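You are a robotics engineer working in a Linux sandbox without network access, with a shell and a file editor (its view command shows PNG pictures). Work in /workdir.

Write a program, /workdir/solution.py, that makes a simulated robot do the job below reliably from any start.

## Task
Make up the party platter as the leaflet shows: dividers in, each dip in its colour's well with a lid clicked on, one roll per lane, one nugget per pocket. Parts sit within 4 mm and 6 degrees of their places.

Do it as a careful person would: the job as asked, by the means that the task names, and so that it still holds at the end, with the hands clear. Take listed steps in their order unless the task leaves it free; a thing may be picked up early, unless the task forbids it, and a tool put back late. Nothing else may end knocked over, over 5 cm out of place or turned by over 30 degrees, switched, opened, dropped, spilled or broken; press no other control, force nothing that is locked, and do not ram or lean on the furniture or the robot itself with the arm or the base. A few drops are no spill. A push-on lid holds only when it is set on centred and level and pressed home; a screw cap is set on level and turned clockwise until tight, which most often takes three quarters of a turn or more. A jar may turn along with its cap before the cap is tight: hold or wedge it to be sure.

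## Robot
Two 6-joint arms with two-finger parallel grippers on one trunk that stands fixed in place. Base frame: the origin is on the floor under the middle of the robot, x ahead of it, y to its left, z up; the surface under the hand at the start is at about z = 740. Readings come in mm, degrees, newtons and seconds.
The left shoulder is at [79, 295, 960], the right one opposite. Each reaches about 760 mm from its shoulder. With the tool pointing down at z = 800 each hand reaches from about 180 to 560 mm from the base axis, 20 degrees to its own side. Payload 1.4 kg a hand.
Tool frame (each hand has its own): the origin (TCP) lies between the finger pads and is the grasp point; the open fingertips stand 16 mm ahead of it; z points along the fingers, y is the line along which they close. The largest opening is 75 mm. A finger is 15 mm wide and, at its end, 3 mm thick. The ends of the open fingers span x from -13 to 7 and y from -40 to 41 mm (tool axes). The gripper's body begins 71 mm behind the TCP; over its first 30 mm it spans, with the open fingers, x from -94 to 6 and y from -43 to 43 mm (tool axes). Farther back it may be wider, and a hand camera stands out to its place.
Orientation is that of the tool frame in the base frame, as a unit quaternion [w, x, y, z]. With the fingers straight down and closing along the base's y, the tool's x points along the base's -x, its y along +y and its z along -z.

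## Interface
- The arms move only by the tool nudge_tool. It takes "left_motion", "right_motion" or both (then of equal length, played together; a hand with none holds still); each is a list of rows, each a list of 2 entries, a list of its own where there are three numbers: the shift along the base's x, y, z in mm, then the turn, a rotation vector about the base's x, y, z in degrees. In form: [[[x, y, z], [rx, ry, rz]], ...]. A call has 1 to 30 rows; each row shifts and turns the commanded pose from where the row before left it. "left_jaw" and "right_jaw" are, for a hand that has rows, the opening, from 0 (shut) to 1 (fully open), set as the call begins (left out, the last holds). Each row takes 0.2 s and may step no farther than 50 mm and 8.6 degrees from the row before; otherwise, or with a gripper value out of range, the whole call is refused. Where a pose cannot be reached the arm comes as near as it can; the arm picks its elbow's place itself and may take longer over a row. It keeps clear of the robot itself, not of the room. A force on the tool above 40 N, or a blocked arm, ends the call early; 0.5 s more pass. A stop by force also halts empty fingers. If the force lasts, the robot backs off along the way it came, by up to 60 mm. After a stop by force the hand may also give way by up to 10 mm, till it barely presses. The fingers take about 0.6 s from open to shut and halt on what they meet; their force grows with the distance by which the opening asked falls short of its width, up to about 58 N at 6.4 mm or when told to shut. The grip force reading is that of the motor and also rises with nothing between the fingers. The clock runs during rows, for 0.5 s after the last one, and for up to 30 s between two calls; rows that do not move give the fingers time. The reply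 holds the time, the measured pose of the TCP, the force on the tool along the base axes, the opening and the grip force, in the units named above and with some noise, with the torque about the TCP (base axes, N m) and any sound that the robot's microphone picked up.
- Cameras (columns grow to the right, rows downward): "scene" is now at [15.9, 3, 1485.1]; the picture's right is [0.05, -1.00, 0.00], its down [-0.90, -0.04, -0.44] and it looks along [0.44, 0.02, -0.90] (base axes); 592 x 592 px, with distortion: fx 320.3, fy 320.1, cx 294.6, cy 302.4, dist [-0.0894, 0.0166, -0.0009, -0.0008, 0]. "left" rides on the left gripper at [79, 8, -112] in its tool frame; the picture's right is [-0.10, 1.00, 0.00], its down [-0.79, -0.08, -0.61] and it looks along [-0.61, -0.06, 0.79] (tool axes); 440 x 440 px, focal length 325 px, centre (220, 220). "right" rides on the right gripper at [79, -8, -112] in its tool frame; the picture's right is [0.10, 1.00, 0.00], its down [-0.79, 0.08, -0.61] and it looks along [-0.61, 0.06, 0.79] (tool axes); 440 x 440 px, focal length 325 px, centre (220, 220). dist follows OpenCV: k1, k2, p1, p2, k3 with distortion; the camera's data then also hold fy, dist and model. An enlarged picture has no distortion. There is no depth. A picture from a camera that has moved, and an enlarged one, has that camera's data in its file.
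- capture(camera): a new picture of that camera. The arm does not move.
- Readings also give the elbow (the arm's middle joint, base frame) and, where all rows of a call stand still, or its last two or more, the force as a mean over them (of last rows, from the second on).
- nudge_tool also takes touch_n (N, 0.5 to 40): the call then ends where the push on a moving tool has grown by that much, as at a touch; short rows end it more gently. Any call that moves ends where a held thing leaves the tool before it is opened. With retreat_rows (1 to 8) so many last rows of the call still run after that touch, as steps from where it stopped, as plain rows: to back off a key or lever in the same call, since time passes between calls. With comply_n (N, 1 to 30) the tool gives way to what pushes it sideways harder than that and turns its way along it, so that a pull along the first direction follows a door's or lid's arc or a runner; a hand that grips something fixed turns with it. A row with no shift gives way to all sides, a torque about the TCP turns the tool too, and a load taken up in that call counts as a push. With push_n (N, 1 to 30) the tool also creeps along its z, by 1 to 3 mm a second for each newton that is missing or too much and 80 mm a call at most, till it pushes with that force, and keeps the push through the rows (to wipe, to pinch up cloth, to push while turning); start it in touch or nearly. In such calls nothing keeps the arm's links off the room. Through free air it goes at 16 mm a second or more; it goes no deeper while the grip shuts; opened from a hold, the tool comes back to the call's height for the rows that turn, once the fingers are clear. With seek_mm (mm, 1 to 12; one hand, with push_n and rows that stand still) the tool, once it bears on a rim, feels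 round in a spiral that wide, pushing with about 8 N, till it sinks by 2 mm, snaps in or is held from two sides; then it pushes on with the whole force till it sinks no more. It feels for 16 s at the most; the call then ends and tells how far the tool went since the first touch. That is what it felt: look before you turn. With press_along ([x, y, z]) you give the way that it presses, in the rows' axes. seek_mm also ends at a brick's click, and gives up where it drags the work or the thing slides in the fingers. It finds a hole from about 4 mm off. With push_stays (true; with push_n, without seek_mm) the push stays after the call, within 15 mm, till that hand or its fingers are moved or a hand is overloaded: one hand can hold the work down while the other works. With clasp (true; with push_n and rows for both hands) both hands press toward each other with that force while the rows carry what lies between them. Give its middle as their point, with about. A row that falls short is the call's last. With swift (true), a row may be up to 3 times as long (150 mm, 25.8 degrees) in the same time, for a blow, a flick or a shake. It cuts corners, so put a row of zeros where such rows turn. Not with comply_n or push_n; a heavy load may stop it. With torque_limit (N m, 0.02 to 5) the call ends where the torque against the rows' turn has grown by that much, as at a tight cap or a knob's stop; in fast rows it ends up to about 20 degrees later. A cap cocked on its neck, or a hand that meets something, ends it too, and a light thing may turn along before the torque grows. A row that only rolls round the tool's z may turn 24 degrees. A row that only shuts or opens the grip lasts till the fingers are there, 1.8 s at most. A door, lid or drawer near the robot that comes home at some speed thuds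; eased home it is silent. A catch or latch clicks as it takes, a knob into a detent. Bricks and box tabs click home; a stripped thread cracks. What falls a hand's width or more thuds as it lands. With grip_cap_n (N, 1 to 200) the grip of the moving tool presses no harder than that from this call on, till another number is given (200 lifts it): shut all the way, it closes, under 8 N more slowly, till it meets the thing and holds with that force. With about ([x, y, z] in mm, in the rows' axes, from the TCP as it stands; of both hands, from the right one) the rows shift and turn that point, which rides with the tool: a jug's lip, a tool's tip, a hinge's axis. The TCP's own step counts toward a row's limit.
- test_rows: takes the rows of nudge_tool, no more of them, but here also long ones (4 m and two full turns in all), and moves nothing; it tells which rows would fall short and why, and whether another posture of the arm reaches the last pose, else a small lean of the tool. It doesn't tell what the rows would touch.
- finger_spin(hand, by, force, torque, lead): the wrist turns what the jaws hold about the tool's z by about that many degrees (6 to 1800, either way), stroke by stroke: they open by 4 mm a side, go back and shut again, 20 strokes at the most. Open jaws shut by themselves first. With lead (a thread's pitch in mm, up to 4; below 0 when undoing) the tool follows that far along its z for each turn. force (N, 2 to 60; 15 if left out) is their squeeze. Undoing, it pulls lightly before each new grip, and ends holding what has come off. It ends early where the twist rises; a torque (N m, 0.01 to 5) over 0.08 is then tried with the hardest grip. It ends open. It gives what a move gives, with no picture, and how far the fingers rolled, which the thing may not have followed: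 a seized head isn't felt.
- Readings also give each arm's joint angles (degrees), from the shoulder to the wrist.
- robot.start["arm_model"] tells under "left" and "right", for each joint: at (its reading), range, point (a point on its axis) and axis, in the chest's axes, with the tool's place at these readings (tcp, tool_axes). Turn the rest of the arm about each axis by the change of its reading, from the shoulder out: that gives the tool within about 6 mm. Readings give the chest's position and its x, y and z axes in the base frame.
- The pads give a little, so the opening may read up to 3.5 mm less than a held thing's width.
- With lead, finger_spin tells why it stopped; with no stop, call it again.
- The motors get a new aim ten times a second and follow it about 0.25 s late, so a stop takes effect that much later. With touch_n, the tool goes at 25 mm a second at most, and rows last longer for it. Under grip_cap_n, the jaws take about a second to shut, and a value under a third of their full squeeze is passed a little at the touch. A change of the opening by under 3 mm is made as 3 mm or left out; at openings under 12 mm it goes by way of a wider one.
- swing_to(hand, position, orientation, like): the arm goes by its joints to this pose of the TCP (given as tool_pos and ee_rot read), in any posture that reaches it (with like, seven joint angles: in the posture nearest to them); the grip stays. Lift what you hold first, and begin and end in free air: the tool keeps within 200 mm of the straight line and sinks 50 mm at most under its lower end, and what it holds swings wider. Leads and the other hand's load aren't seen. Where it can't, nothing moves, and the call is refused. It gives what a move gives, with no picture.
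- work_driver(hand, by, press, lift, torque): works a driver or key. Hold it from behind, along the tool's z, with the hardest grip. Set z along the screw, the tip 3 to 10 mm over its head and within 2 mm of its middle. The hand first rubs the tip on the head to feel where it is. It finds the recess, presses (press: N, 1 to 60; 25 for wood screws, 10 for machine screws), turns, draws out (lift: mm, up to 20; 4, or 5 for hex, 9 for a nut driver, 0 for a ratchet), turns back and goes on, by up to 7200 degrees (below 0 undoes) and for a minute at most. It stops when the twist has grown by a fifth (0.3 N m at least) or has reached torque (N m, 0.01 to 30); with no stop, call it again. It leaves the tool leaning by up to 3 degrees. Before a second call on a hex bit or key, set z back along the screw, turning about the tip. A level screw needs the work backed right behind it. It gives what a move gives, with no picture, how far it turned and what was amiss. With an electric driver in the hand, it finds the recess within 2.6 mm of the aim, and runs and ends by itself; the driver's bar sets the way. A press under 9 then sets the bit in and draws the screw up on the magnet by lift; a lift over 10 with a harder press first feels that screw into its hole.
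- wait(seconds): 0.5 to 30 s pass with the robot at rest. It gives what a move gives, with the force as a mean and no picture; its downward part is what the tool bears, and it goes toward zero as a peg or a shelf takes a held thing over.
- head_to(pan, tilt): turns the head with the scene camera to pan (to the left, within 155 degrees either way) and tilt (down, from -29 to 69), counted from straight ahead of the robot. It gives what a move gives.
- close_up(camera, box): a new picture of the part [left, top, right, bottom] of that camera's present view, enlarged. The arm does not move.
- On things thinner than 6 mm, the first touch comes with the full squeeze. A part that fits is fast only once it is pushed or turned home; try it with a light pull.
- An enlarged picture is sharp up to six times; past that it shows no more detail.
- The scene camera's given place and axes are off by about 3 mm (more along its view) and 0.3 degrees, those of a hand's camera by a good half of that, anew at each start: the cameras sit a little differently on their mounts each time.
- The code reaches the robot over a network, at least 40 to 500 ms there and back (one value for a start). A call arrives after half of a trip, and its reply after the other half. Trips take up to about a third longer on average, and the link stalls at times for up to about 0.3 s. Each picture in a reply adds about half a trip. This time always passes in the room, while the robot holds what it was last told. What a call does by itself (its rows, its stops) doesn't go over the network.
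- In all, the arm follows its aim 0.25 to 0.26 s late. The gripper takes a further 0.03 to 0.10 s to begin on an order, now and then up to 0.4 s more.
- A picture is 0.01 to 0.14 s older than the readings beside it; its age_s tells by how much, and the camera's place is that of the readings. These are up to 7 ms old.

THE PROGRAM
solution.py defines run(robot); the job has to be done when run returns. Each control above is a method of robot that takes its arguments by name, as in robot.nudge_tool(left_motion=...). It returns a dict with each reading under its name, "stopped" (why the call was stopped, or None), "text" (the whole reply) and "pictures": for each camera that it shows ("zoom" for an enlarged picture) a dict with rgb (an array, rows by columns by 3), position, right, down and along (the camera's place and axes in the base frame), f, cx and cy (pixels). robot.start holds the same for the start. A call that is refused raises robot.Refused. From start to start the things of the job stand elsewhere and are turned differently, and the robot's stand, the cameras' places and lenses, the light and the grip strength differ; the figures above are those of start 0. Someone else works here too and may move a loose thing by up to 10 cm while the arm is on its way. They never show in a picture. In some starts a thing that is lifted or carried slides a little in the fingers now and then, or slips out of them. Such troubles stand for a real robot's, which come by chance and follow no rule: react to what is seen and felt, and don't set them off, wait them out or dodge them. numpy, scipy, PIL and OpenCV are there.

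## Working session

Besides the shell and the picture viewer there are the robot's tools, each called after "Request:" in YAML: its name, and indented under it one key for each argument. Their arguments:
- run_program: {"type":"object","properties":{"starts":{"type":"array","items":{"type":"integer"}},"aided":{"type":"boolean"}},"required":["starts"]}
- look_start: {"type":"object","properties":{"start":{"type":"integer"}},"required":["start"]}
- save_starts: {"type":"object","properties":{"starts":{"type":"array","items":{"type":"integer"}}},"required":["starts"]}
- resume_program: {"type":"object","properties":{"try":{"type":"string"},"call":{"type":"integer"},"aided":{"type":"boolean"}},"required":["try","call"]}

Start 0 reads:
t: 0.0
left_tool_pos: [334.1, 209.9, 956.4]
left_ee_rot: [-0.002, 0.0, 1.0, -0.003]
left_contact_force: [-0.2, 0.2, 0.0]
left_ft_torque: [-0.02, 0.0, -0.03]
left_finger_gap: 75.0
left_finger_force: 0.1
left_joint angles: [15.7, 13.0, 0.0, 95.4, 71.7, 89.6, 15.7]
left_elbow: [136.0, 279.0, 1217.1]
right_tool_pos: [266.0, -62.3, 995.8]
right_ee_rot: [0.0, -0.001, 1.0, -0.002]
right_contact_force: [-0.3, -0.4, 0.1]
right_ft_torque: [0.01, -0.01, 0.01]
right_finger_gap: 75.0
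right_finger_force: 0.0
right_joint angles: [43.6, 16.4, 0.0, 82.2, 81.6, 90.2, 43.6]
right_elbow: [128.0, -235.2, 1213.0]
chest position: [-0.0, -0.2, 960.0]
chest axes: [[1.0, 0.0004, 0.0], [-0.0004, 1.0, 0.0], [0.0, 0.0, 1.0]]
head pan, tilt: [2.8, 64.0]
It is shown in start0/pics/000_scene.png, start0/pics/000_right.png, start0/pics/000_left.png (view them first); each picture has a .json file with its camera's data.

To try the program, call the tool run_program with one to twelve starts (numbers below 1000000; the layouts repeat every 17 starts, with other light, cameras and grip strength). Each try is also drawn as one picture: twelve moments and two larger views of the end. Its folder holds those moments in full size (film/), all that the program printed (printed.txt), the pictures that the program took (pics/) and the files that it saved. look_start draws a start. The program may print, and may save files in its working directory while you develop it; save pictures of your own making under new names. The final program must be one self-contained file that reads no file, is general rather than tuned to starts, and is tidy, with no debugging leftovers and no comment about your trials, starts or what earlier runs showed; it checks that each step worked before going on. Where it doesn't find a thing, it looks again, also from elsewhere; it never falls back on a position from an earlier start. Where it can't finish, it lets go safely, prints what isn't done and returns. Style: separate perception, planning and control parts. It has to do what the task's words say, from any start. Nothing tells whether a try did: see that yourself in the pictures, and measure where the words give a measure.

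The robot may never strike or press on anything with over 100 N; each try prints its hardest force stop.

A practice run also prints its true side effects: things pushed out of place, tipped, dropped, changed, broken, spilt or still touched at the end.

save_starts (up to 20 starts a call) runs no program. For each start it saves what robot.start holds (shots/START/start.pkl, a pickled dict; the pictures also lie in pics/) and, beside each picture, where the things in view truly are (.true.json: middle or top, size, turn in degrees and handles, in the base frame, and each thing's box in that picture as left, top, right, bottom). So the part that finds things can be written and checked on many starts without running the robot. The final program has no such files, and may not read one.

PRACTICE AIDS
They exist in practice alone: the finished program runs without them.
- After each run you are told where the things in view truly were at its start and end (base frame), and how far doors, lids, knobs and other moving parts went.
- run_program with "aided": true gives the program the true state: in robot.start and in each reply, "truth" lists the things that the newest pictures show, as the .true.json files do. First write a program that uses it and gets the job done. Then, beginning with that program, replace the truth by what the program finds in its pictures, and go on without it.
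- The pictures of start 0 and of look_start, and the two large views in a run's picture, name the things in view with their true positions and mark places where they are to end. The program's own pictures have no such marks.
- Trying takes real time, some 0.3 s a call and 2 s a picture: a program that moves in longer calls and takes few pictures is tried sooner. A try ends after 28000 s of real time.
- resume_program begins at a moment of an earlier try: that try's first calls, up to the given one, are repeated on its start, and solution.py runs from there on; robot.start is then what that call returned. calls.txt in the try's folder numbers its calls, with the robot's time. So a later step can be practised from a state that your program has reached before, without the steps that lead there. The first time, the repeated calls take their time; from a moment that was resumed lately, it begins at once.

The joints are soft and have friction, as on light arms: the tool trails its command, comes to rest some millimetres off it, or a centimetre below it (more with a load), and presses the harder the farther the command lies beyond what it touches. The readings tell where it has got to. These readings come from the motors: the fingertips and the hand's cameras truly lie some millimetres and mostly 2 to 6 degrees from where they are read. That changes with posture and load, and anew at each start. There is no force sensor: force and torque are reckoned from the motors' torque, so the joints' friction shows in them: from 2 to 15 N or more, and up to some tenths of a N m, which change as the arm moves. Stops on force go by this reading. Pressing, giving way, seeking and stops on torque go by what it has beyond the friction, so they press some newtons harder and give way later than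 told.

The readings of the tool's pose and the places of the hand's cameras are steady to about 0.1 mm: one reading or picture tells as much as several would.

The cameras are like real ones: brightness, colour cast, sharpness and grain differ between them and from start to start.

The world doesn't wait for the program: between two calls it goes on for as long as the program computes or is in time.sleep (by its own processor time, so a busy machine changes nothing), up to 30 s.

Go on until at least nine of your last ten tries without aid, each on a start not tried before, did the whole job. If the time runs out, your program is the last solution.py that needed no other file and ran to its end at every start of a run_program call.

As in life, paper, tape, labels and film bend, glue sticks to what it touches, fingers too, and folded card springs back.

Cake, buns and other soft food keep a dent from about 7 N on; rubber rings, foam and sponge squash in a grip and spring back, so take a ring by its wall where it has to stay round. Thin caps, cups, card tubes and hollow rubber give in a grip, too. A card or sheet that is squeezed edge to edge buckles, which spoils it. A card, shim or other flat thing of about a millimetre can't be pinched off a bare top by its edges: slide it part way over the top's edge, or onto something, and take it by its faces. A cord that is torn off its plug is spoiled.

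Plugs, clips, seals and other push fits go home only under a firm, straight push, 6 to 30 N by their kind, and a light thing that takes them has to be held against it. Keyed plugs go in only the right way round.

```bash
cd /workdir; ls -laR . | head -50; nproc; python3 -V; pip list 2>/dev/null | head -50
```

```text
.:
total 16
drwxr-xr-x  4 agent agent 4096 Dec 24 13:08 .
drwxr-xr-x 22 root  root  4096 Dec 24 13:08 ..
drwxr-xr-x  2 agent agent 4096 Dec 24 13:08 pics
drwxr-xr-x  3 agent agent 4096 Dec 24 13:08 start0

./pics:
total 8
drwxr-xr-x 2 agent agent 4096 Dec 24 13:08 .
drwxr-xr-x 4 agent agent 4096 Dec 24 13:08 ..

./start0:
total 12
drwxr-xr-x 3 agent agent 4096 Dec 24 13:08 .
drwxr-xr-x 4 agent agent 4096 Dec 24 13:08 ..
drwxr-xr-x 2 agent agent 4096 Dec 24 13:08 pics

./start0/pics:
total 1012
drwxr-xr-x 2 agent agent   4096 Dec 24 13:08 .
drwxr-xr-x 3 agent agent   4096 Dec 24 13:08 ..
-rw-r--r-- 1 agent agent    197 Jan  1  1970 000_left.json
-rw-r--r-- 1 agent agent 290661 Jan  1  1970 000_left.png
-rw-r--r-- 1 agent agent    196 Jan  1  1970 000_right.json
-rw-r--r-- 1 agent agent 257594 Jan  1  1970 000_right.png
-rw-r--r-- 1 agent agent    273 Jan  1  1970 000_scene.json
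-rw-r--r-- 1 agent agent 463799 Jan  1  1970 000_scene.png
2
Python 3.13.15
```

View /workdir/start0/pics/000_scene.png

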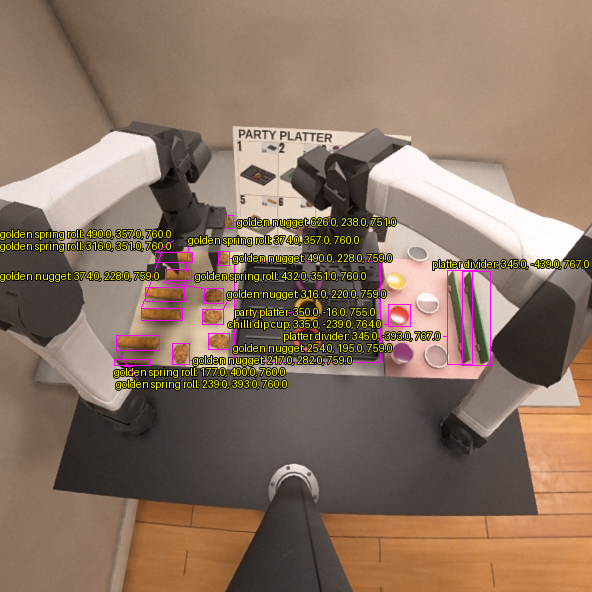

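View /workdir/start0/pics/000_right.png

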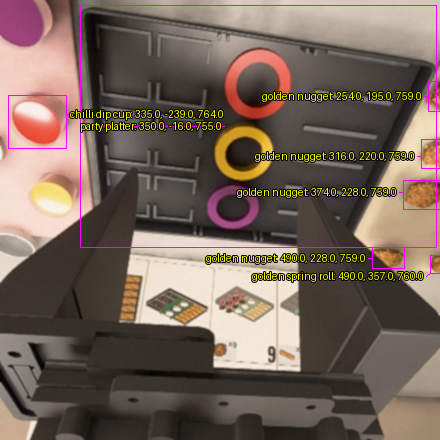

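View /workdir/start0/pics/000_left.png

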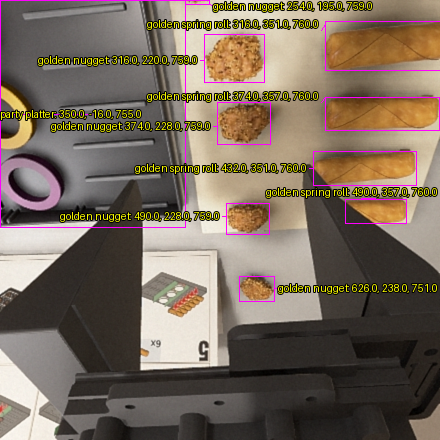

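Request:
save_starts:
  starts: [0,1,2,3,4,5,6,7,8,9,10,11,12,13,14,15,16]

```text
shots/0: start.pkl, pics/000_scene.true.json, pics/000_right.true.json, pics/000_left.true.json
shots/1: start.pkl, pics/000_scene.true.json, pics/000_right.true.json, pics/000_left.true.json
shots/2: start.pkl, pics/000_scene.true.json, pics/000_right.true.json, pics/000_left.true.json
shots/3: start.pkl, pics/000_scene.true.json, pics/000_right.true.json, pics/000_left.true.json
shots/4: start.pkl, pics/000_scene.true.json, pics/000_right.true.json, pics/000_left.true.json
shots/5: start.pkl, pics/000_scene.true.json, pics/000_right.true.json, pics/000_left.true.json
shots/6: start.pkl, pics/000_scene.true.json, pics/000_right.true.json, pics/000_left.true.json
shots/7: start.pkl, pics/000_scene.true.json, pics/000_right.true.json, pics/000_left.true.json
shots/8: start.pkl, pics/000_scene.true.json, pics/000_right.true.json, pics/000_left.true.json
shots/9: start.pkl, pics/000_scene.true.json, pics/000_right.true.json, pics/000_left.true.json
shots/10: start.pkl, pics/000_scene.true.json, pics/000_right.true.json, pics/000_left.true.json
shots/11: start.pkl, pics/000_scene.true.json, pics/000_right.true.json, pics/000_left.true.json
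shots/12: start.pkl, pics/000_scene.true.json, pics/000_right.true.json, pics/000_left.true.json
shots/13: start.pkl, pics/000_scene.true.json, pics/000_right.true.json, pics/000_left.true.json
shots/14: start.pkl, pics/000_scene.true.json, pics/000_right.true.json, pics/000_left.true.json
shots/15: start.pkl, pics/000_scene.true.json, pics/000_right.true.json, pics/000_left.true.json
shots/16: start.pkl, pics/000_scene.true.json, pics/000_right.true.json, pics/000_left.true.json
```

```bash
cd /workdir; cat start0/pics/*.json; python3 -c "
import numpy, scipy, cv2, PIL
print(numpy.__version__, scipy.__version__, cv2.__version__, PIL.__version__)
try:
  import matplotlib; print('mpl')
except Exception as e: print(e)
"; free -g; which gcc
```

```text
{"position": [254.8, 218.6, 1069.5], "right": [0.0969, 0.9953, -0.0047], "down": [0.7893, -0.074, 0.6095], "along": [0.6063, -0.0628, -0.7927], "f": 324.6, "cx": 220.0, "cy": 220.0, "age_s": 0.033}{"position": [187.2, -70.0, 1108.0], "right": [-0.0987, 0.9951, -0.0026], "down": [0.7871, 0.0797, 0.6115], "along": [0.6088, 0.0584, -0.7912], "f": 324.6, "cx": 220.0, "cy": 220.0, "age_s": 0.04}{"position": [15.9, 3.0, 1485.1], "right": [0.0485, -0.9988, 0.0], "down": [-0.8974, -0.0436, -0.4391], "along": [0.4386, 0.0213, -0.8984], "f": 320.3, "cx": 294.6, "cy": 302.4, "fy": 320.1, "dist": [-0.0894, 0.0166, -0.0009, -0.0008, 0], "model": "radial", "age_s": 0.042}2.3.5 1.16.1 4.12.0 12.3.0
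No module named 'matplotlib'
               total        used        free      shared  buff/cache   available
Mem:               3           0           3           0           0           3
Swap:              0           0           0which: no gcc in (/usr/local/sbin:/usr/local/bin:/usr/sbin:/usr/bin:/sbin:/bin)
```

```bash
cd /workdir; ls shots/0 shots/0/pics; cat shots/0/pics/000_scene.true.json; echo; python3 -c "
import pickle
s=pickle.load(open('shots/0/start.pkl','rb'))
for k,v in s.items():
    if k=='pictures':
        for c,p in v.items(): print(c,{a:(b.shape if a=='rgb' else b) for a,b in p.items()})
    else: print(k,repr(v))
"
```

```text
shots/0:
pics
start.pkl

shots/0/pics:
000_left.json
000_left.png
000_left.true.json
000_right.json
000_right.png
000_right.true.json
000_scene.json
000_scene.png
000_scene.true.json
{"time_s": 0.0, "things": [{"name": "party platter", "centre": [350.0, -16.0, 755.0], "size": [340.0, 250.0, 30.0], "yaw": -90.0, "tilt": 0, "foot_top_z": [740.0, 770.0], "box": [234, 261, 380, 362]}, {"name": "platter divider", "centre": [345.0, -393.0, 767.0], "size": [4.0, 240.0, 38.0], "yaw": -90.0, "tilt": 0, "foot_top_z": [748.0, 786.0], "box": [447, 270, 472, 364]}, {"name": "platter divider", "centre": [345.0, -439.0, 767.0], "size": [4.0, 240.0, 38.0], "yaw": -90.0, "tilt": 0, "foot_top_z": [748.0, 786.0], "box": [462, 271, 490, 365]}, {"name": "golden spring roll", "centre": [177.0, 400.0, 760.0], "size": [101.0, 29.0, 23.0], "yaw": 90.0, "tilt": 2, "foot_top_z": [747.0, 772.0], "box": [114, 359, 150, 365]}, {"name": "golden spring roll", "centre": [239.0, 393.0, 760.0], "size": [101.0, 29.0, 23.0], "yaw": 90.0, "tilt": 0, "foot_top_z": [748.0, 771.0], "box": [116, 335, 159, 350]}, {"name": "golden spring roll", "centre": [316.0, 351.0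, 760.0], "size": [101.0, 29.0, 23.0], "yaw": -89.0, "tilt": 0, "foot_top_z": [748.0, 771.0], "box": [141, 308, 182, 320]}, {"name": "golden spring roll", "centre": [374.0, 357.0, 760.0], "size": [101.0, 29.0, 23.0], "yaw": -93.0, "tilt": 0, "foot_top_z": [748.0, 771.0], "box": [145, 287, 184, 301]}, {"name": "golden spring roll", "centre": [432.0, 351.0, 760.0], "size": [101.0, 29.0, 23.0], "yaw": -88.0, "tilt": 0, "foot_top_z": [748.0, 771.0], "box": [165, 269, 191, 280]}, {"name": "golden spring roll", "centre": [490.0, 357.0, 760.0], "size": [101.0, 29.0, 23.0], "yaw": -91.0, "tilt": 0, "foot_top_z": [748.0, 771.0], "box": [155, 252, 192, 262]}, {"name": "golden nugget", "centre": [217.0, 282.0, 759.0], "size": [49.0, 36.0, 22.0], "yaw": -3.0, "tilt": 0, "foot_top_z": [748.0, 770.0], "box": [172, 343, 189, 364]}, {"name": "golden nugget", "centre": [254.0, 195.0, 759.0], "size": [49.0, 36.0, 22.0], "yaw": -100.0, "tilt": 0, "foot_top_z": [748.0, 770.0], "box": [208, 333, 229, 349]}, {"name": "golden nugget", "centre": [316.0, 220.0, 759.0], "size": [49.0, 36.0, 22.0], "yaw": 92.0, "tilt": 0, "foot_top_z": [748.0, 770.0], "box": [202, 309, 223, 324]}, {"name": "golden nugget", "centre": [374.0, 228.0, 759.0], "size": [49.0, 36.0, 22.0], "yaw": -87.0, "tilt": 0, "foot_top_z": [748.0, 770.0], "box": [204, 288, 223, 303]}, {"name": "golden nugget", "centre": [626.0, 238.0, 751.0], "size": [49.0, 36.0, 22.0], "yaw": -133.0, "tilt": 0, "foot_top_z": [740.0, 762.0], "box": [225, 215, 233, 228]}, {"name": "golden nugget", "centre": [490.0, 228.0, 759.0], "size": [49.0, 36.0, 22.0], "yaw": -94.0, "tilt": 0, "foot_top_z": [748.0, 770.0], "box": [218, 251, 229, 265]}, {"name": "chilli dip cup", "centre": [335.0, -239.0, 764.0], "size": [51.0, 51.0, 32.0], "yaw": -90.0, "tilt":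 0, "foot_top_z": [748.0, 780.0], "box": [388, 304, 410, 326]}]}
stopped None
text 't: 0.0\nleft_tool_pos: [334.1, 209.9, 956.4]\nleft_ee_rot: [-0.002, 0.0, 1.0, -0.003]\nleft_contact_force: [-0.2, 0.2, 0.0]\nleft_ft_torque: [-0.02, 0.0, -0.03]\nleft_finger_gap: 75.0\nleft_finger_force: 0.1\nleft_joint angles: [15.7, 13.0, 0.0, 95.4, 71.7, 89.6, 15.7]\nleft_elbow: [136.0, 279.0, 1217.1]\nright_tool_pos: [266.0, -62.3, 995.8]\nright_ee_rot: [0.0, -0.001, 1.0, -0.002]\nright_contact_force: [-0.3, -0.4, 0.1]\nright_ft_torque: [0.01, -0.01, 0.01]\nright_finger_gap: 75.0\nright_finger_force: 0.0\nright_joint angles: [43.6, 16.4, 0.0, 82.2, 81.6, 90.2, 43.6]\nright_elbow: [128.0, -235.2, 1213.0]\nchest position: [-0.0, -0.2, 960.0]\nchest axes: [[1.0, 0.0004, 0.0], [-0.0004, 1.0, 0.0], [0.0, 0.0, 1.0]]\nhead pan, tilt: [2.8, 64.0]'
t 0.0
left_tool_pos [334.1, 209.9, 956.4]
left_ee_rot [-0.002, 0.0, 1.0, -0.003]
left_contact_force [-0.2, 0.2, 0.0]
left_ft_torque [-0.02, 0.0, -0.03]
left_finger_gap 75.0
left_finger_force 0.1
left_joint angles [15.7, 13.0, 0.0, 95.4, 71.7, 89.6, 15.7]
left_elbow [136.0, 279.0, 1217.1]
right_tool_pos [266.0, -62.3, 995.8]
right_ee_rot [0.0, -0.001, 1.0, -0.002]
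right_contact_force [-0.3, -0.4, 0.1]
right_ft_torque [0.01, -0.01, 0.01]
right_finger_gap 75.0
right_finger_force 0.0
right_joint angles [43.6, 16.4, 0.0, 82.2, 81.6, 90.2, 43.6]
right_elbow [128.0, -235.2, 1213.0]
chest position [-0.0, -0.2, 960.0]
chest axes [[1.0, 0.0004, 0.0], [-0.0004, 1.0, 0.0], [0.0, 0.0, 1.0]]
head pan, tilt [2.8, 64.0]
scene {'position': array([  15.9,    3. , 1485.1]), 'right': array([ 0.0485, -0.9988,  0.    ]), 'down': array([-0.8974, -0.0436, -0.4391]), 'along': array([ 0.4386,  0.0213, -0.8984]), 'f': 320.3, 'cx': 294.6, 'cy': 302.4, 'fy': 320.1, 'dist': array([-0.0894,  0.0166, -0.0009, -0.0008,  0.    ]), 'model': 'radial', 'age_s': 0.042, 'rgb': (592, 592, 3)}
right {'position': array([ 187.2,  -70. , 1108. ]), 'right': array([-0.0987,  0.9951, -0.0026]), 'down': array([0.7871, 0.0797, 0.6115]), 'along': array([ 0.6088,  0.0584, -0.7912]), 'f': 324.6, 'cx': 220.0, 'cy': 220.0, 'age_s': 0.04, 'rgb': (440, 440, 3)}
left {'position': array([ 254.8,  218.6, 1069.5]), 'right': array([ 0.0969,  0.9953, -0.0047]), 'down': array([ 0.7893, -0.074 ,  0.6095]), 'along': array([ 0.6063, -0.0628, -0.7927]), 'f': 324.6, 'cx': 220.0, 'cy': 220.0, 'age_s': 0.033, 'rgb': (440, 440, 3)}
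arm_model {'left': {'at': [15.67, 13.04, 0.0, 95.39, 71.67, 89.62, 15.66], 'range': [[-148.0, 173.0], [-88.0, 118.0], [0.0, 0.0], [2.0, 175.0], [-88.0, 88.0], [2.0, 178.0], [-118.0, 118.0]], 'point': [[60.0, 300.0, -40.9], [79.3, 294.6, 0.0], [79.3, 294.6, 0.0], [136.6, 278.5, 257.2], [378.6, 210.6, 236.7], [416.6, 200.0, 162.6], [378.4, 210.5, 127.4]], 'axis': [[0.0, 0.0, -1.0], [0.27, 0.9629, 0.0], [0.0, 0.0, 0.0], [0.27, 0.9629, 0.0], [0.27, 0.9629, 0.0], [0.9629, -0.27, -0.0016], [0.0033, 0.006, 1.0]], 'slides': [False, False, False, False, False, False, False], 'tcp': [334.0, 209.7, -3.5], 'tool_axes': [[-1.0, 0.0001, 0.0033], [0.0001, 1.0, -0.006], [-0.0033, -0.006, -1.0]]}, 'right': {'at': [43.61, 16.38, 0.0, 82.22, 81.57, 90.16, 43.57], 'range': [[-148.0, 173.0], [-88.0, 118.0], [0.0, 0.0], [2.0, 175.0], [-88.0, 88.0], [2.0, 178.0], [-118.0, 118.0]], 'point': [[60.0, -300.0, -40.9], [74.5, -286.2, 0.0], [74.5, -286.2, 0.0], [128.4, -234.8, 253.3], [310.2, -61.6, 276.0], [338.7, -34.5, 201.9], [310.1, -61.9, 166.7]], 'axis': [[0.0, 0.0, 1.0], [-0.6898, 0.724, 0.0], [0.0, 0.0, 0.0], [-0.6898, 0.724, 0.0], [-0.6898, 0.724, 0.0], [-0.724, -0.6898, 0.003], [-0.0002, -0.0041, -1.0]], 'slides': [False, False, False, False, False, False, False], 'tcp': [266.1, -62.4, 35.7], 'tool_axes': [[-1.0, -0.0007, 0.0002], [-0.0007, 1.0, -0.0041], [-0.0002, -0.0041, -1.0]]}}
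```

```bash
cd /workdir; mkdir -p tmp; python3 -c "
import cv2,numpy as np
ims=[cv2.imread(f'shots/{i}/pics/000_scene.png')[110:400,80:520] for i in range(17)]
ims=[cv2.resize(i,None,fx=1.4,fy=1.4,interpolation=cv2.INTER_CUBIC) for i in ims]
ims.append(ims[0]*0)
cv2.imwrite('tmp/a.png',np.vstack([np.hstack(ims[i*3:i*3+3]) for i in range(3)]))
cv2.imwrite('tmp/b.png',np.vstack([np.hstack(ims[9+i*3:9+i*3+3]) for i in range(3)]))
"
```

```text
(no output)
```

View /workdir/tmp/a.png

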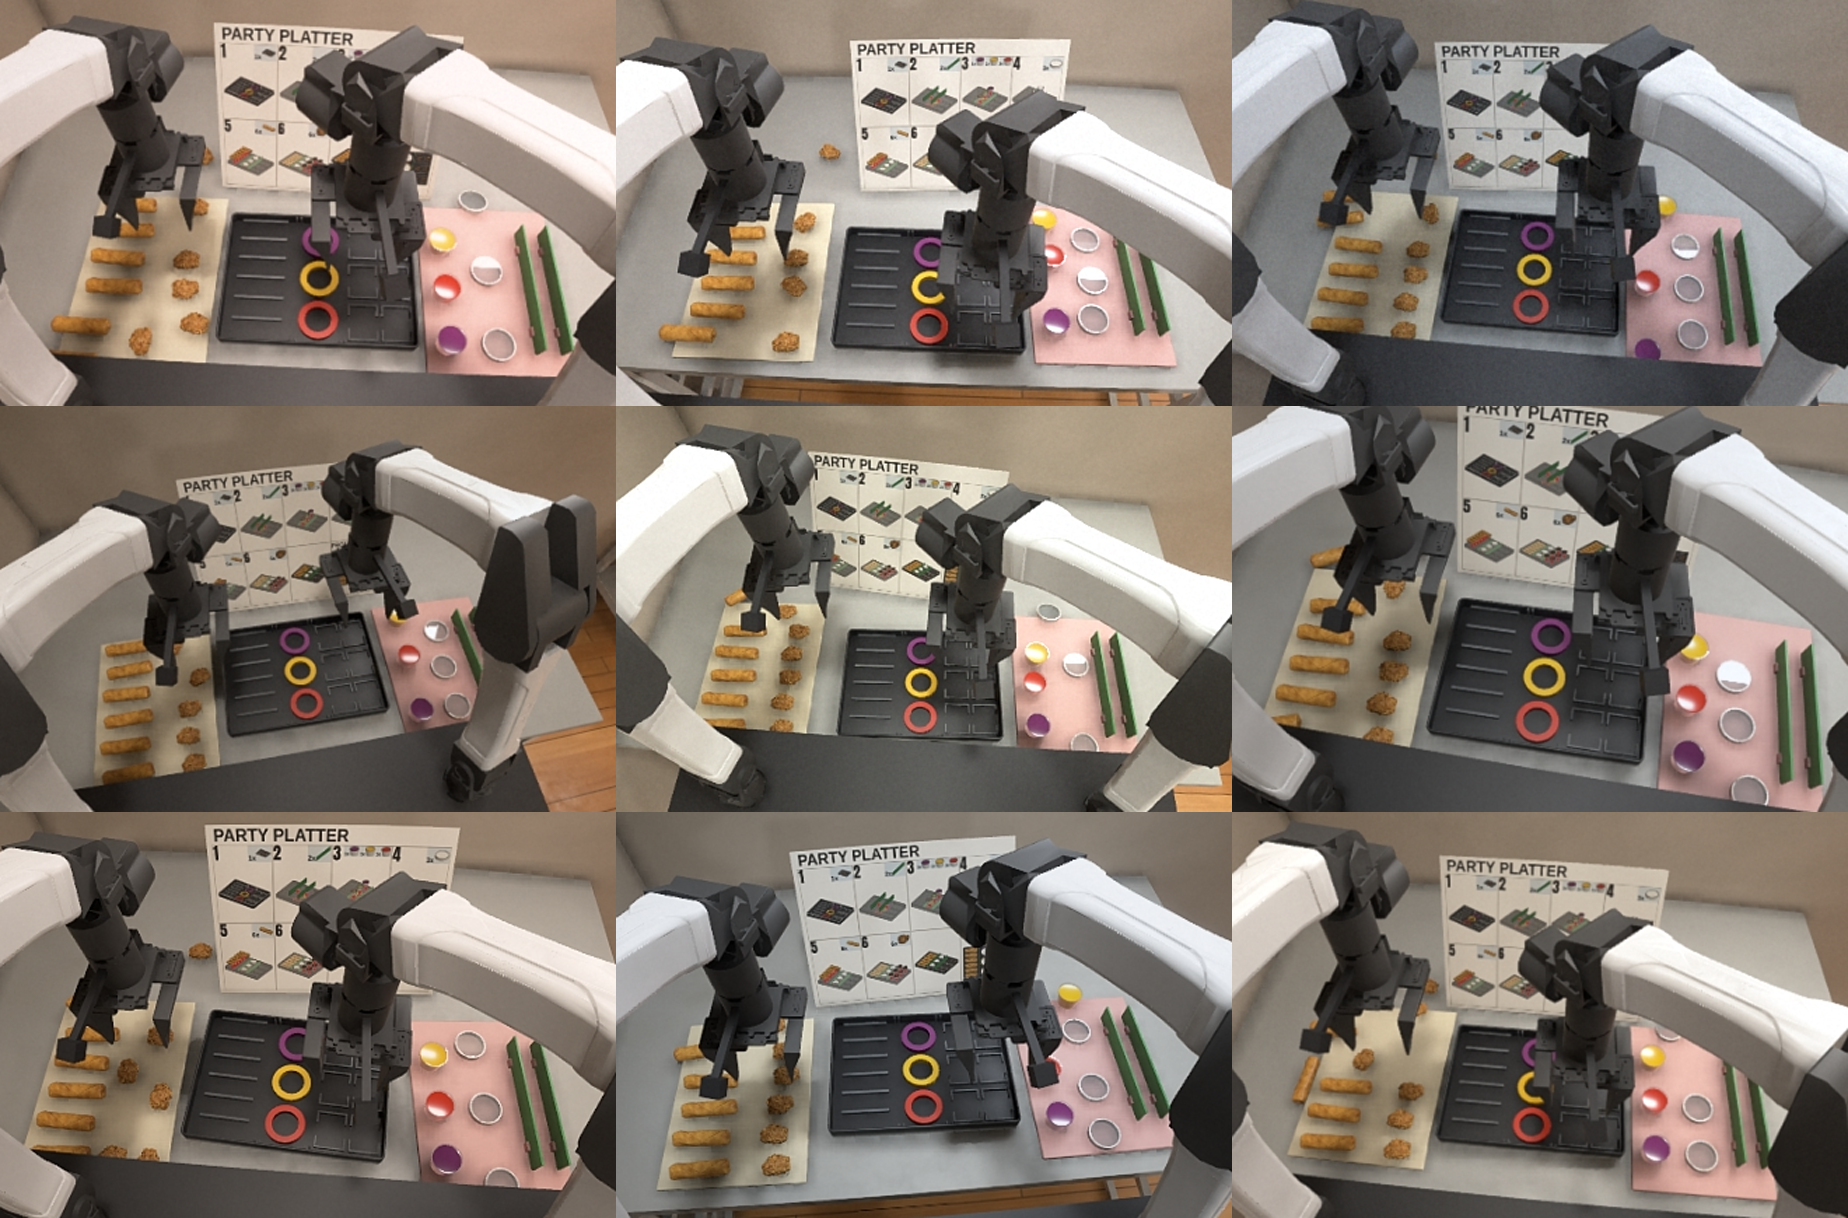

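View /workdir/tmp/b.png

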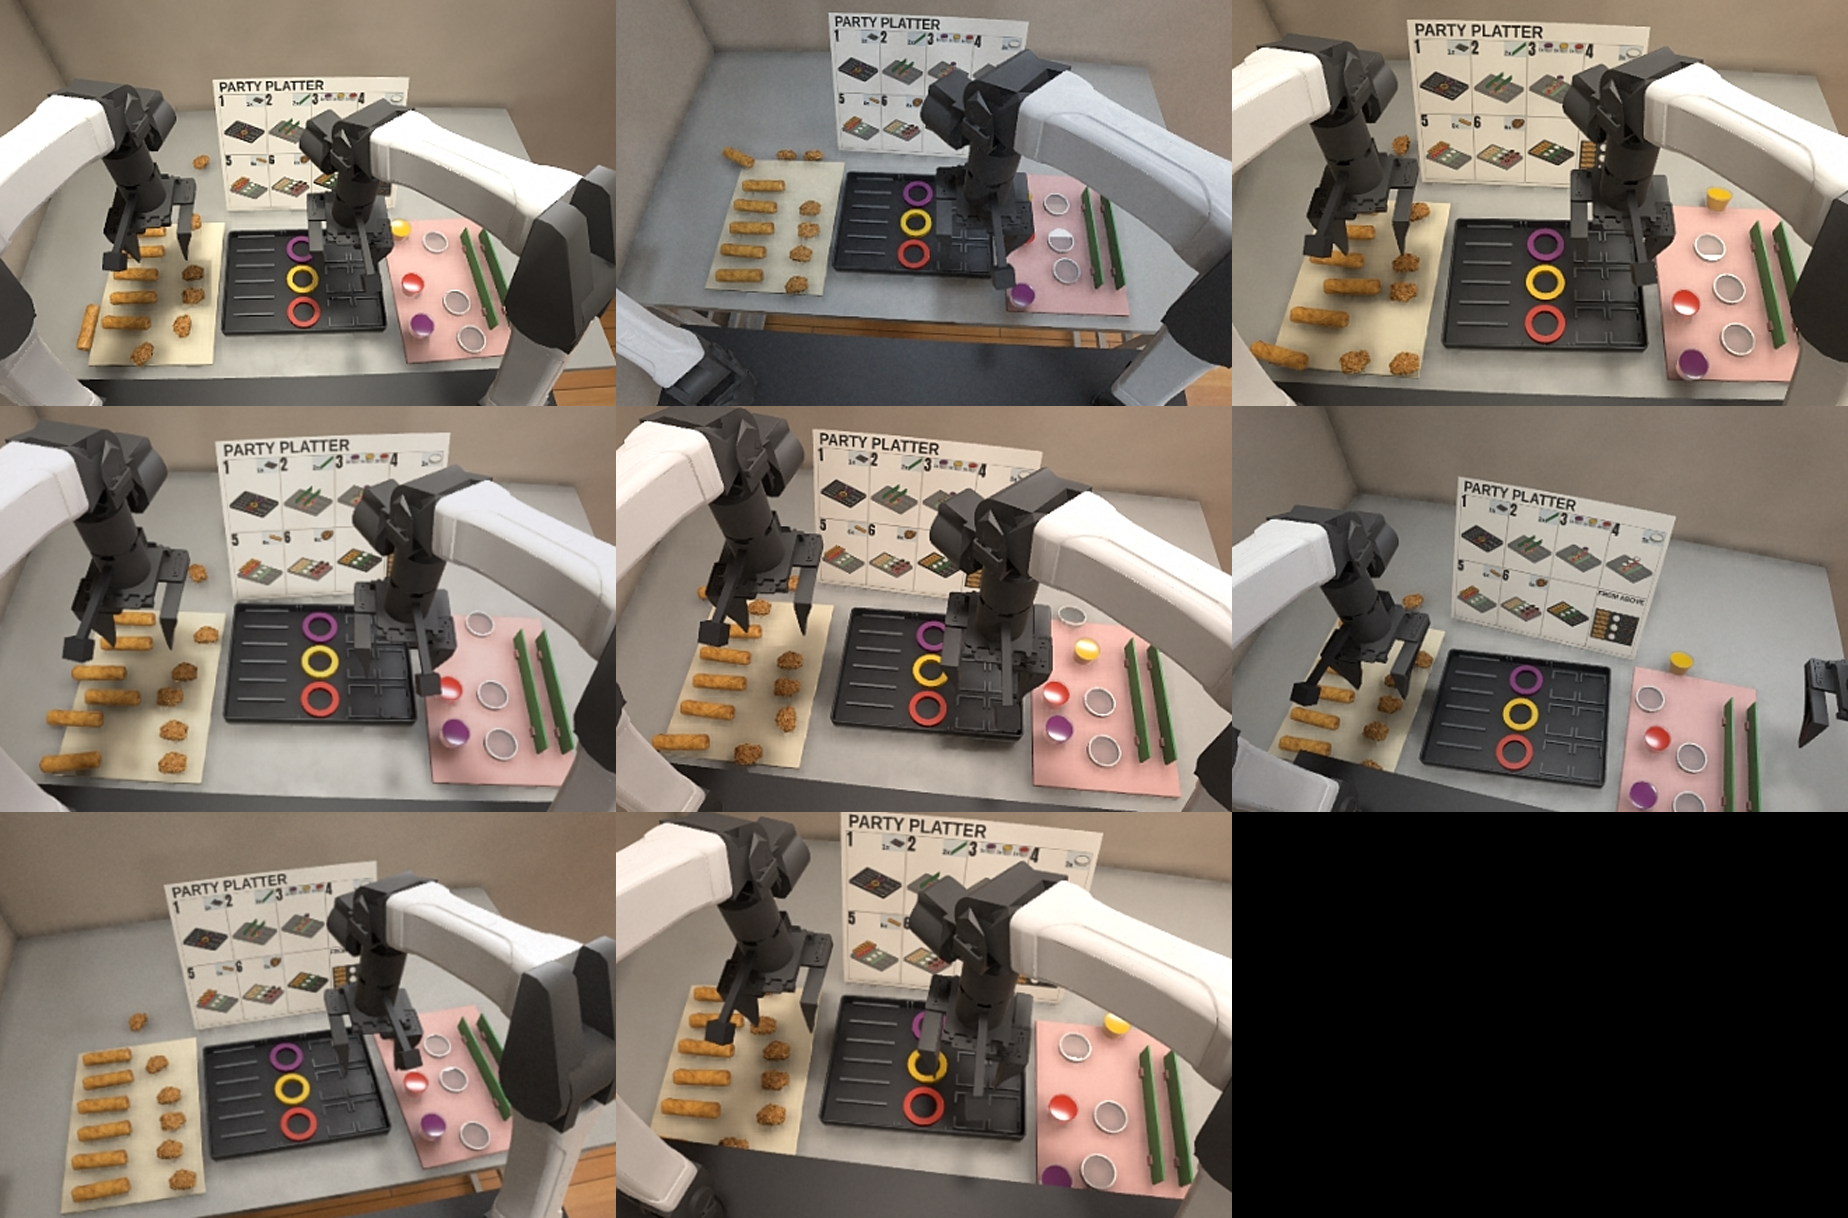

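```bash
cd /workdir; python3 -c "
import json,pickle
for i in range(17):
    seen={}
    for c in ['scene','left','right']:
        for t in json.load(open(f'shots/{i}/pics/000_{c}.true.json'))['things']:
            seen[(t['name'],tuple(t['centre']))]=t
    s=pickle.load(open(f'shots/{i}/start.pkl','rb'))
    print('==',i,s['chest position'],s['head pan, tilt'],s['left_tool_pos'],s['right_tool_pos'])
    by={}
    for (n,c),t in seen.items(): by.setdefault(n,[]).append('(%d,%d,%d|%d%s)'%(*c,t['yaw'],'' if t['tilt']<1 else ' t%d'%t['tilt']))
    for n,v in by.items(): print('  ',n.split()[-1] if 'cup' not in n else n,' '.join(v))
"
```

```text
== 0 [-0.0, -0.2, 960.0] [2.8, 64.0] [334.1, 209.9, 956.4] [266.0, -62.3, 995.8]
   platter (350,-16,755|-90)
   divider (345,-393,767|-90) (345,-439,767|-90)
   roll (177,400,760|90 t2) (239,393,760|90) (316,351,760|-89) (374,357,760|-93) (432,351,760|-88) (490,357,760|-91)
   nugget (217,282,759|-3) (254,195,759|-100) (316,220,759|92) (374,228,759|-87) (626,238,751|-133) (490,228,759|-94)
   chilli dip cup (335,-239,764|-90)
== 1 [-0.0, -0.1, 959.9] [2.3, 59.9] [325.7, 224.8, 1002.3] [261.4, -76.0, 986.6]
   platter (409,-13,755|-90)
   divider (445,-393,767|-90) (445,-439,767|-90)
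   roll (294,422,760|90 t2) (342,377,760|-91) (400,372,760|-88) (458,380,760|-92) (516,375,760|-87) (594,432,760|0 t2)
   nugget (287,239,759|-84) (401,244,759|-124) (461,251,759|-86) (548,245,759|143) (753,226,751|60)
   chilli dip cup (477,-246,764|-152)
   mustard dip cup (563,-241,764|57)
== 2 [0.1, -0.0, 959.9] [4.7, 64.9] [315.2, 235.9, 1004.6] [267.4, -57.6, 1010.3]
   platter (350,34,755|-90)
   divider (345,-343,767|-90) (345,-389,767|-90)
   roll (200,401,760|-87) (258,407,760|-92) (316,401,760|-89) (374,407,760|-93) (434,466,760|-78 t2) (494,471,760|-86 t2)
   nugget (200,270,759|-85) (258,278,759|-96) (316,270,759|92) (374,278,759|-87) (462,269,759|19) (628,313,751|85)
   chilli dip cup (335,-189,764|-90)
== 3 [-0.0, -0.1, 960.1] [-10.0, 64.9] [319.2, 102.2, 956.6] [351.4, -183.3, 956.2]
   platter (365,-75,755|-91)
   divider (327,-462,767|-91) (326,-508,767|-91)
   roll (200,301,760|-87) (258,307,760|-92) (316,301,760|-89) (374,307,760|-93) (432,301,760|-88) (490,307,760|-91)
   nugget (200,170,759|-85) (258,178,759|-96) (316,170,759|92) (388,147,759|-63) (617,183,751|11) (479,198,759|156)
   chilli dip cup (353,-317,764|-93)
== 4 [0.0, 0.1, 960.0] [3.6, 66.3] [324.6, 221.2, 1005.1] [267.2, -55.7, 977.7]
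   platter (317,20,755|-88)
   divider (339,-377,767|-89) (340,-423,767|-89)
   roll (189,436,760|-85) (246,444,760|-90) (305,440,760|-87) (362,448,760|-91) (421,443,760|-86) (531,478,756|137 t7)
   nugget (193,305,759|-83) (251,315,759|-94) (309,309,759|94) (367,319,759|-85) (425,313,759|88) (479,354,759|97)
   chilli dip cup (327,-223,764|-89)
== 5 [0.0, -0.0, 959.9] [10.0, 65.3] [313.2, 239.0, 956.5] [270.5, -43.6, 991.8]
   platter (342,49,755|-89)
   divider (345,-343,767|-90) (345,-389,767|-90)
   roll (179,472,760|108 t2) (241,430,760|-88) (299,428,760|-85) (356,438,760|-89) (415,435,760|-84) (531,482,752|119 t2)
   nugget (192,290,759|-81) (249,301,759|-92) (307,297,759|96) (365,309,759|-83) (472,347,759|-7) (563,336,751|159)
   chilli dip cup (335,-189,764|-90)
== 6 [0.1, -0.2, 960.0] [4.3, 65.2] [305.4, 249.5, 957.7] [268.9, -46.1, 956.2]
   platter (347,46,755|-93)
   divider (338,-362,767|-86) (342,-408,767|-86)
   roll (183,421,760|-85) (241,428,760|-90) (299,424,760|-87) (357,432,760|-91) (415,428,760|-86) (509,462,759|-33 t12)
   nugget (187,332,759|-88) (183,269,759|169) (302,270,759|177) (346,340,759|-175) (419,297,759|88) (632,260,751|-89)
   chilli dip cup (317,-210,764|-86)
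== 7 [0.0, 0.0, 960.0] [-4.4, 60.2] [353.0, 178.5, 957.7] [306.9, -132.3, 995.1]
   platter (463,-53,755|-91)
   divider (445,-443,767|-90) (445,-489,767|-90)
   roll (293,340,760|-88) (351,346,760|-93) (409,339,760|-90) (467,345,760|-94) (539,376,760|96 t2)
   nugget (292,209,759|-86) (350,217,759|-97) (408,208,759|91) (468,201,759|89) (524,207,759|85) (598,230,759|11)
   chilli dip cup (435,-289,764|-90)
   mustard dip cup (613,-379,764|40)
== 8 [0.1, -0.1, 960.0] [5.4, 61.5] [316.3, 238.9, 1006.3] [271.0, -32.6, 956.7]
   platter (400,34,755|-90)
   divider (395,-343,767|-90) (395,-389,767|-90)
   roll (250,401,760|-87) (308,407,760|-92) (366,401,760|-89) (375,492,753|0 t24) (493,469,760|85 t2)
   nugget (250,270,759|-85) (308,278,759|-96) (366,270,759|92) (429,381,759|159) (633,299,751|-97) (562,306,759|83)
   chilli dip cup (385,-189,764|-90)
   mustard dip cup (480,-189,764|-90)
== 9 [0.1, -0.2, 960.1] [-1.4, 60.8] [333.3, 213.6, 982.2] [320.9, -90.3, 956.9]
   platter (400,-16,755|-90)
   divider (389,-405,767|-88) (391,-451,767|-88)
   roll (299,443,752|-1) (304,357,760|-92) (362,351,760|-89) (420,357,760|-93) (478,351,760|-88) (536,358,760|-91)
   nugget (237,309,759|138) (294,236,759|-1) (362,220,759|92) (420,228,759|-87) (564,243,759|-162) (768,246,751|137)
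   chilli dip cup (373,-252,764|-88)
== 10 [-0.3, 0.1, 960.0] [3.6, 66.3] [272.3, 580.6, 957.0] [262.9, -70.8, 998.9]
   platter (450,34,755|-90)
   divider (433,-354,767|-90) (433,-400,767|-90)
   roll (300,401,760|-87) (358,407,760|-92) (416,401,760|-89) (474,407,760|-93) (532,401,760|-88) (618,489,758|-119 t9)
   nugget (286,274,759|-74) (358,278,759|-96) (416,270,759|92) (474,278,759|-87) (632,368,754|-92 t36) (630,299,756|89 t34)
   chilli dip cup (423,-200,764|-90)
== 11 [0.0, 0.1, 959.9] [2.0, 61.7] [328.4, 224.8, 957.8] [320.3, -92.1, 956.4]
   platter (384,-8,755|-89)
   divider (393,-404,767|-90) (393,-450,767|-90)
   roll (229,432,760|-102 t2) (301,379,760|-94) (361,333,760|-88) (416,375,760|-95) (474,367,760|-90) (532,370,760|-93)
   nugget (226,218,759|-81) (225,299,759|108) (354,240,759|90) (412,246,759|-89) (525,243,759|-63) (702,308,751|-4)
   chilli dip cup (344,-248,764|55)
== 12 [-0.1, 0.1, 959.9] [2.0, 62.3] [327.0, 222.1, 996.3] [313.6, -115.4, 957.0]
   platter (440,-21,755|-89)
   divider (390,-408,767|-90) (390,-454,767|-90)
   roll (226,400,760|99 t2) (306,413,760|-91 t2) (350,353,760|-90) (399,391,760|92) (466,352,760|-89) (524,358,760|-92)
   nugget (233,224,759|-86) (291,231,759|-97) (354,247,759|89) (407,230,759|-88) (489,200,759|-84) (654,243,751|-153)
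   chilli dip cup (382,-254,764|-90)
== 13 [-0.1, -0.0, 959.9] [5.9, 62.1] [320.8, 229.2, 1015.6] [267.8, -55.1, 990.9]
   platter (417,22,755|-89)
   divider (394,-361,767|-90) (394,-407,767|-90)
   roll (225,450,760|-84 t2) (291,421,760|-91) (349,416,760|-88) (407,423,760|-92) (465,418,760|-87) (570,487,752|106 t2)
   nugget (217,322,759|99) (289,271,759|15) (351,285,759|93) (409,294,759|-86) (600,342,751|116) (526,389,759|-91)
   chilli dip cup (383,-207,764|-90)
== 14 [-0.1, -0.1, 960.0] [12.8, 59.6] [258.7, 297.7, 957.0] [310.6, -364.9, 954.1]
   platter (352,107,755|-85)
   divider (345,-293,767|-90) (345,-339,767|-90)
   roll (192,492,760|-85) (250,500,760|-90) (308,495,760|-87) (366,503,760|-91) (424,499,760|-86) (482,506,760|-89)
   nugget (178,354,759|-97) (254,371,759|-94) (312,365,759|94) (370,374,759|-85) (428,342,759|-101) (579,420,751|125)
   chilli dip cup (352,-155,764|84)
== 15 [0.0, 0.0, 960.0] [-9.9, 58.7] [262.5, 460.0, 954.9] [355.1, -172.1, 956.6]
   platter (450,-66,755|-90)
   divider (430,-460,767|-88) (432,-506,767|-88)
   roll (300,301,760|-87) (358,307,760|-92) (416,301,760|-89) (474,307,760|-93) (532,301,760|-88) (590,307,760|-91)
   nugget (296,156,759|-96) (358,178,759|-96) (416,170,759|92) (474,178,759|-87) (554,203,759|-66) (683,249,751|-34)
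   chilli dip cup (413,-306,764|-88)
== 16 [-0.1, -0.2, 960.2] [7.0, 65.5] [318.1, 227.9, 956.1] [269.8, -31.3, 956.5]
   platter (376,31,755|-88)
   divider (327,-355,767|-89) (328,-401,767|-89)
   roll (243,420,760|-88) (302,418,760|-85) (359,429,760|-89) (417,427,760|-84) (475,437,760|-87)
   nugget (184,327,759|95) (249,280,759|-83) (312,288,759|96) (369,300,759|-83) (417,338,759|-81)
   chilli dip cup (314,-201,764|-89)
   mustard dip cup (493,-303,764|9)
   plum dip cup (192,-191,764|178)
```

```bash
cd /workdir; cat > solution.py <<'E'
import numpy as np, json
def run(robot):
    r=robot.start
    print(json.dumps(r.get('truth')))
    def mv(hand,d):
        n=int(np.ceil(np.linalg.norm(d)/40))
        return [[list(np.array(d)/n),[0,0,0]]]*n
    L=np.array([300,480,1000.])-r['left_tool_pos']; R=np.array([300,-480,1000.])-r['right_tool_pos']
    n=15
    r=robot.nudge_tool(left_motion=[[list(L/n),[0,0,0]]]*n,right_motion=[[list(R/n),[0,0,0]]]*n)
    print(r['text']); print(r['pictures'].keys())
    r=robot.capture(camera='scene')
    print(r['text'])
    print(json.dumps(r.get('truth')))
    for box in [[230,120,420,250],[230,125,325,220],[320,125,415,220],[230,170,325,265],[320,170,415,265],[225,240,385,400],[235,255,315,335],[305,255,385,335],[235,300,315,380],[305,300,385,380],[380,240,500,380],[380,280,460,360],[430,265,510,365],[110,240,240,380]]:
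        r=robot.close_up(camera='scene',box=box)
        print(r['text'],{k:(v.shape if k=='rgb' else v) for k,v in r['pictures']['zoom'].items()})
E
```

```text
(no output)
```

Request:
run_program:
  starts: [0]
  aided: true

```text
start 0: the program ran to its end; ended at 5 s after 16 calls; force stops 0; side effects: none; picture: runs/002_start0/film.png
truly, at the start (base frame, mm): party platter middle [350.0, -16.0, 755.0], turned -90.0 degrees; platter divider middle [345.0, -393.0, 767.0], turned -90.0 degrees; platter divider middle [345.0, -439.0, 767.0], turned -90.0 degrees; golden spring roll middle [177.0, 400.0, 760.0], turned 90.0 degrees; golden spring roll middle [239.0, 393.0, 760.0], turned 90.0 degrees; golden spring roll middle [316.0, 351.0, 760.0], turned -89.0 degrees; golden spring roll middle [374.0, 357.0, 760.0], turned -93.0 degrees; golden spring roll middle [432.0, 351.0, 760.0], turned -88.0 degrees; golden spring roll middle [490.0, 357.0, 760.0], turned -91.0 degrees; golden nugget middle [217.0, 282.0, 759.0], turned -3.0 degrees; golden nugget middle [254.0, 195.0, 759.0], turned -100.0 degrees; golden nugget middle [316.0, 220.0, 759.0], turned 92.0 degrees; golden nugget middle [374.0, 228.0, 759.0], turned -87.0 degrees; golden nugget middle [626.0, 238.0, 751.0], turned -133.0 degrees; golden nugget middle [490.0, 228.0, 759.0], turned -94.0 degrees; chilli dip cup middle [335.0, -239.0, 764.0], turned -90.0 degrees
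truly, at the end (base frame, mm): party platter middle [350.0, -16.0, 755.0], turned -90.0 degrees; platter divider middle [345.0, -393.0, 767.0], turned -90.0 degrees; platter divider middle [345.0, -439.0, 767.0], turned -90.0 degrees; golden spring roll middle [177.0, 400.0, 760.0], turned 90.0 degrees; golden spring roll middle [239.0, 393.0, 760.0], turned 90.0 degrees; golden spring roll middle [316.0, 351.0, 760.0], turned -89.0 degrees; golden spring roll middle [374.0, 357.0, 760.0], turned -93.0 degrees; golden spring roll middle [432.0, 351.0, 760.0], turned -88.0 degrees; golden spring roll middle [490.0, 357.0, 760.0], turned -91.0 degrees; golden nugget middle [217.0, 282.0, 759.0], turned -3.0 degrees; golden nugget middle [254.0, 195.0, 759.0], turned -100.0 degrees; golden nugget middle [316.0, 220.0, 759.0], turned 92.0 degrees; golden nugget middle [374.0, 228.0, 759.0], turned -87.0 degrees; golden nugget middle [626.0, 238.0, 751.0], turned -133.0 degrees; golden nugget middle [490.0, 228.0, 759.0], turned -94.0 degrees; chilli dip cup middle [335.0, -239.0, 764.0], turned -90.0 degrees
f': 1167.9, 'cx': 256.6, 'cy': 229.8, 'age_s': 0.025, 'rgb': (592, 592, 3)}
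7.37 times; it has an f, cx and cy of its own {'position': array([  15.9,    2.9, 1485.1]), 'right': array([ 0.0481, -0.9988,  0.    ]), 'down': array([-0.8974, -0.0433, -0.4391]), 'along': array([ 0.4386,  0.0211, -0.8984]), 'f': 2360.4, 'cx': 441.0, 'cy': 350.7, 'age_s': 0.038, 'rgb': (592, 592, 3)}
7.32 times; it has an f, cx and cy of its own {'position': array([  15.9,    2.9, 1485.1]), 'right': array([ 0.0481, -0.9988,  0.    ]), 'down': array([-0.8974, -0.0433, -0.4391]), 'along': array([ 0.4386,  0.0211, -0.8984]), 'f': 2343.9, 'cx': -76.0, 'cy': 350.7, 'age_s': 0.041, 'rgb': (592, 592, 3)}
7.33 times; it has an f, cx and cy of its own {'position': array([  15.9,    2.9, 1485.1]), 'right': array([ 0.0481, -0.9988,  0.    ]), 'down': array([-0.8974, -0.0433, -0.4391]), 'along': array([ 0.4386,  0.0211, -0.8984]), 'f': 2346.7, 'cx': 440.4, 'cy': 17.7, 'age_s': 0.021, 'rgb': (592, 592, 3)}
7.28 times; it has an f, cx and cy of its own {'position': array([  15.9,    2.9, 1485.1]), 'right': array([ 0.0481, -0.9988,  0.    ]), 'down': array([-0.8974, -0.0433, -0.4391]), 'along': array([ 0.4386,  0.0211, -0.8984]), 'f': 2333.2, 'cx': -75.7, 'cy': 17.9, 'age_s': 0.034, 'rgb': (592, 592, 3)}
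4.05 times; it has an f, cx and cy of its own {'position': array([  15.9,    2.9, 1485.1]), 'right': array([ 0.0481, -0.9988,  0.    ]), 'down': array([-0.8974, -0.0433, -0.4391]), 'along': array([ 0.4386,  0.0211, -0.8984]), 'f': 1297.2, 'cx': -313.3, 'cy': 262.8, 'age_s': 0.047, 'rgb': (592, 592, 3)}
7.03 times; it has an f, cx and cy of its own {'position': array([  15.9,    2.9, 1485.1]), 'right': array([ 0.0481, -0.9988,  0.    ]), 'down': array([-0.8974, -0.0433, -0.4391]), 'along': array([ 0.4386,  0.0211, -0.8984]), 'f': 2252.8, 'cx': -605.3, 'cy': 167.6, 'age_s': 0.017, 'rgb': (592, 592, 3)}
5.66 times; it has an f, cx and cy of its own {'position': array([  15.9,    2.9, 1485.1]), 'right': array([ 0.0481, -0.9988,  0.    ]), 'down': array([-0.8974, -0.0433, -0.4391]), 'along': array([ 0.4386,  0.0211, -0.8984]), 'f': 1812.0, 'cx': -732.1, 'cy': 220.0, 'age_s': 0.03, 'rgb': (592, 592, 3)}
4.09 times; it has an f, cx and cy of its own {'position': array([  15.9,    2.9, 1485.1]), 'right': array([ 0.0481, -0.9988,  0.    ]), 'down': array([-0.8974, -0.0433, -0.4391]), 'along': array([ 0.4386,  0.0211, -0.8984]), 'f': 1308.9, 'cx': 797.9, 'cy': 262.8, 'age_s': 0.043, 'rgb': (592, 592, 3)}
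```

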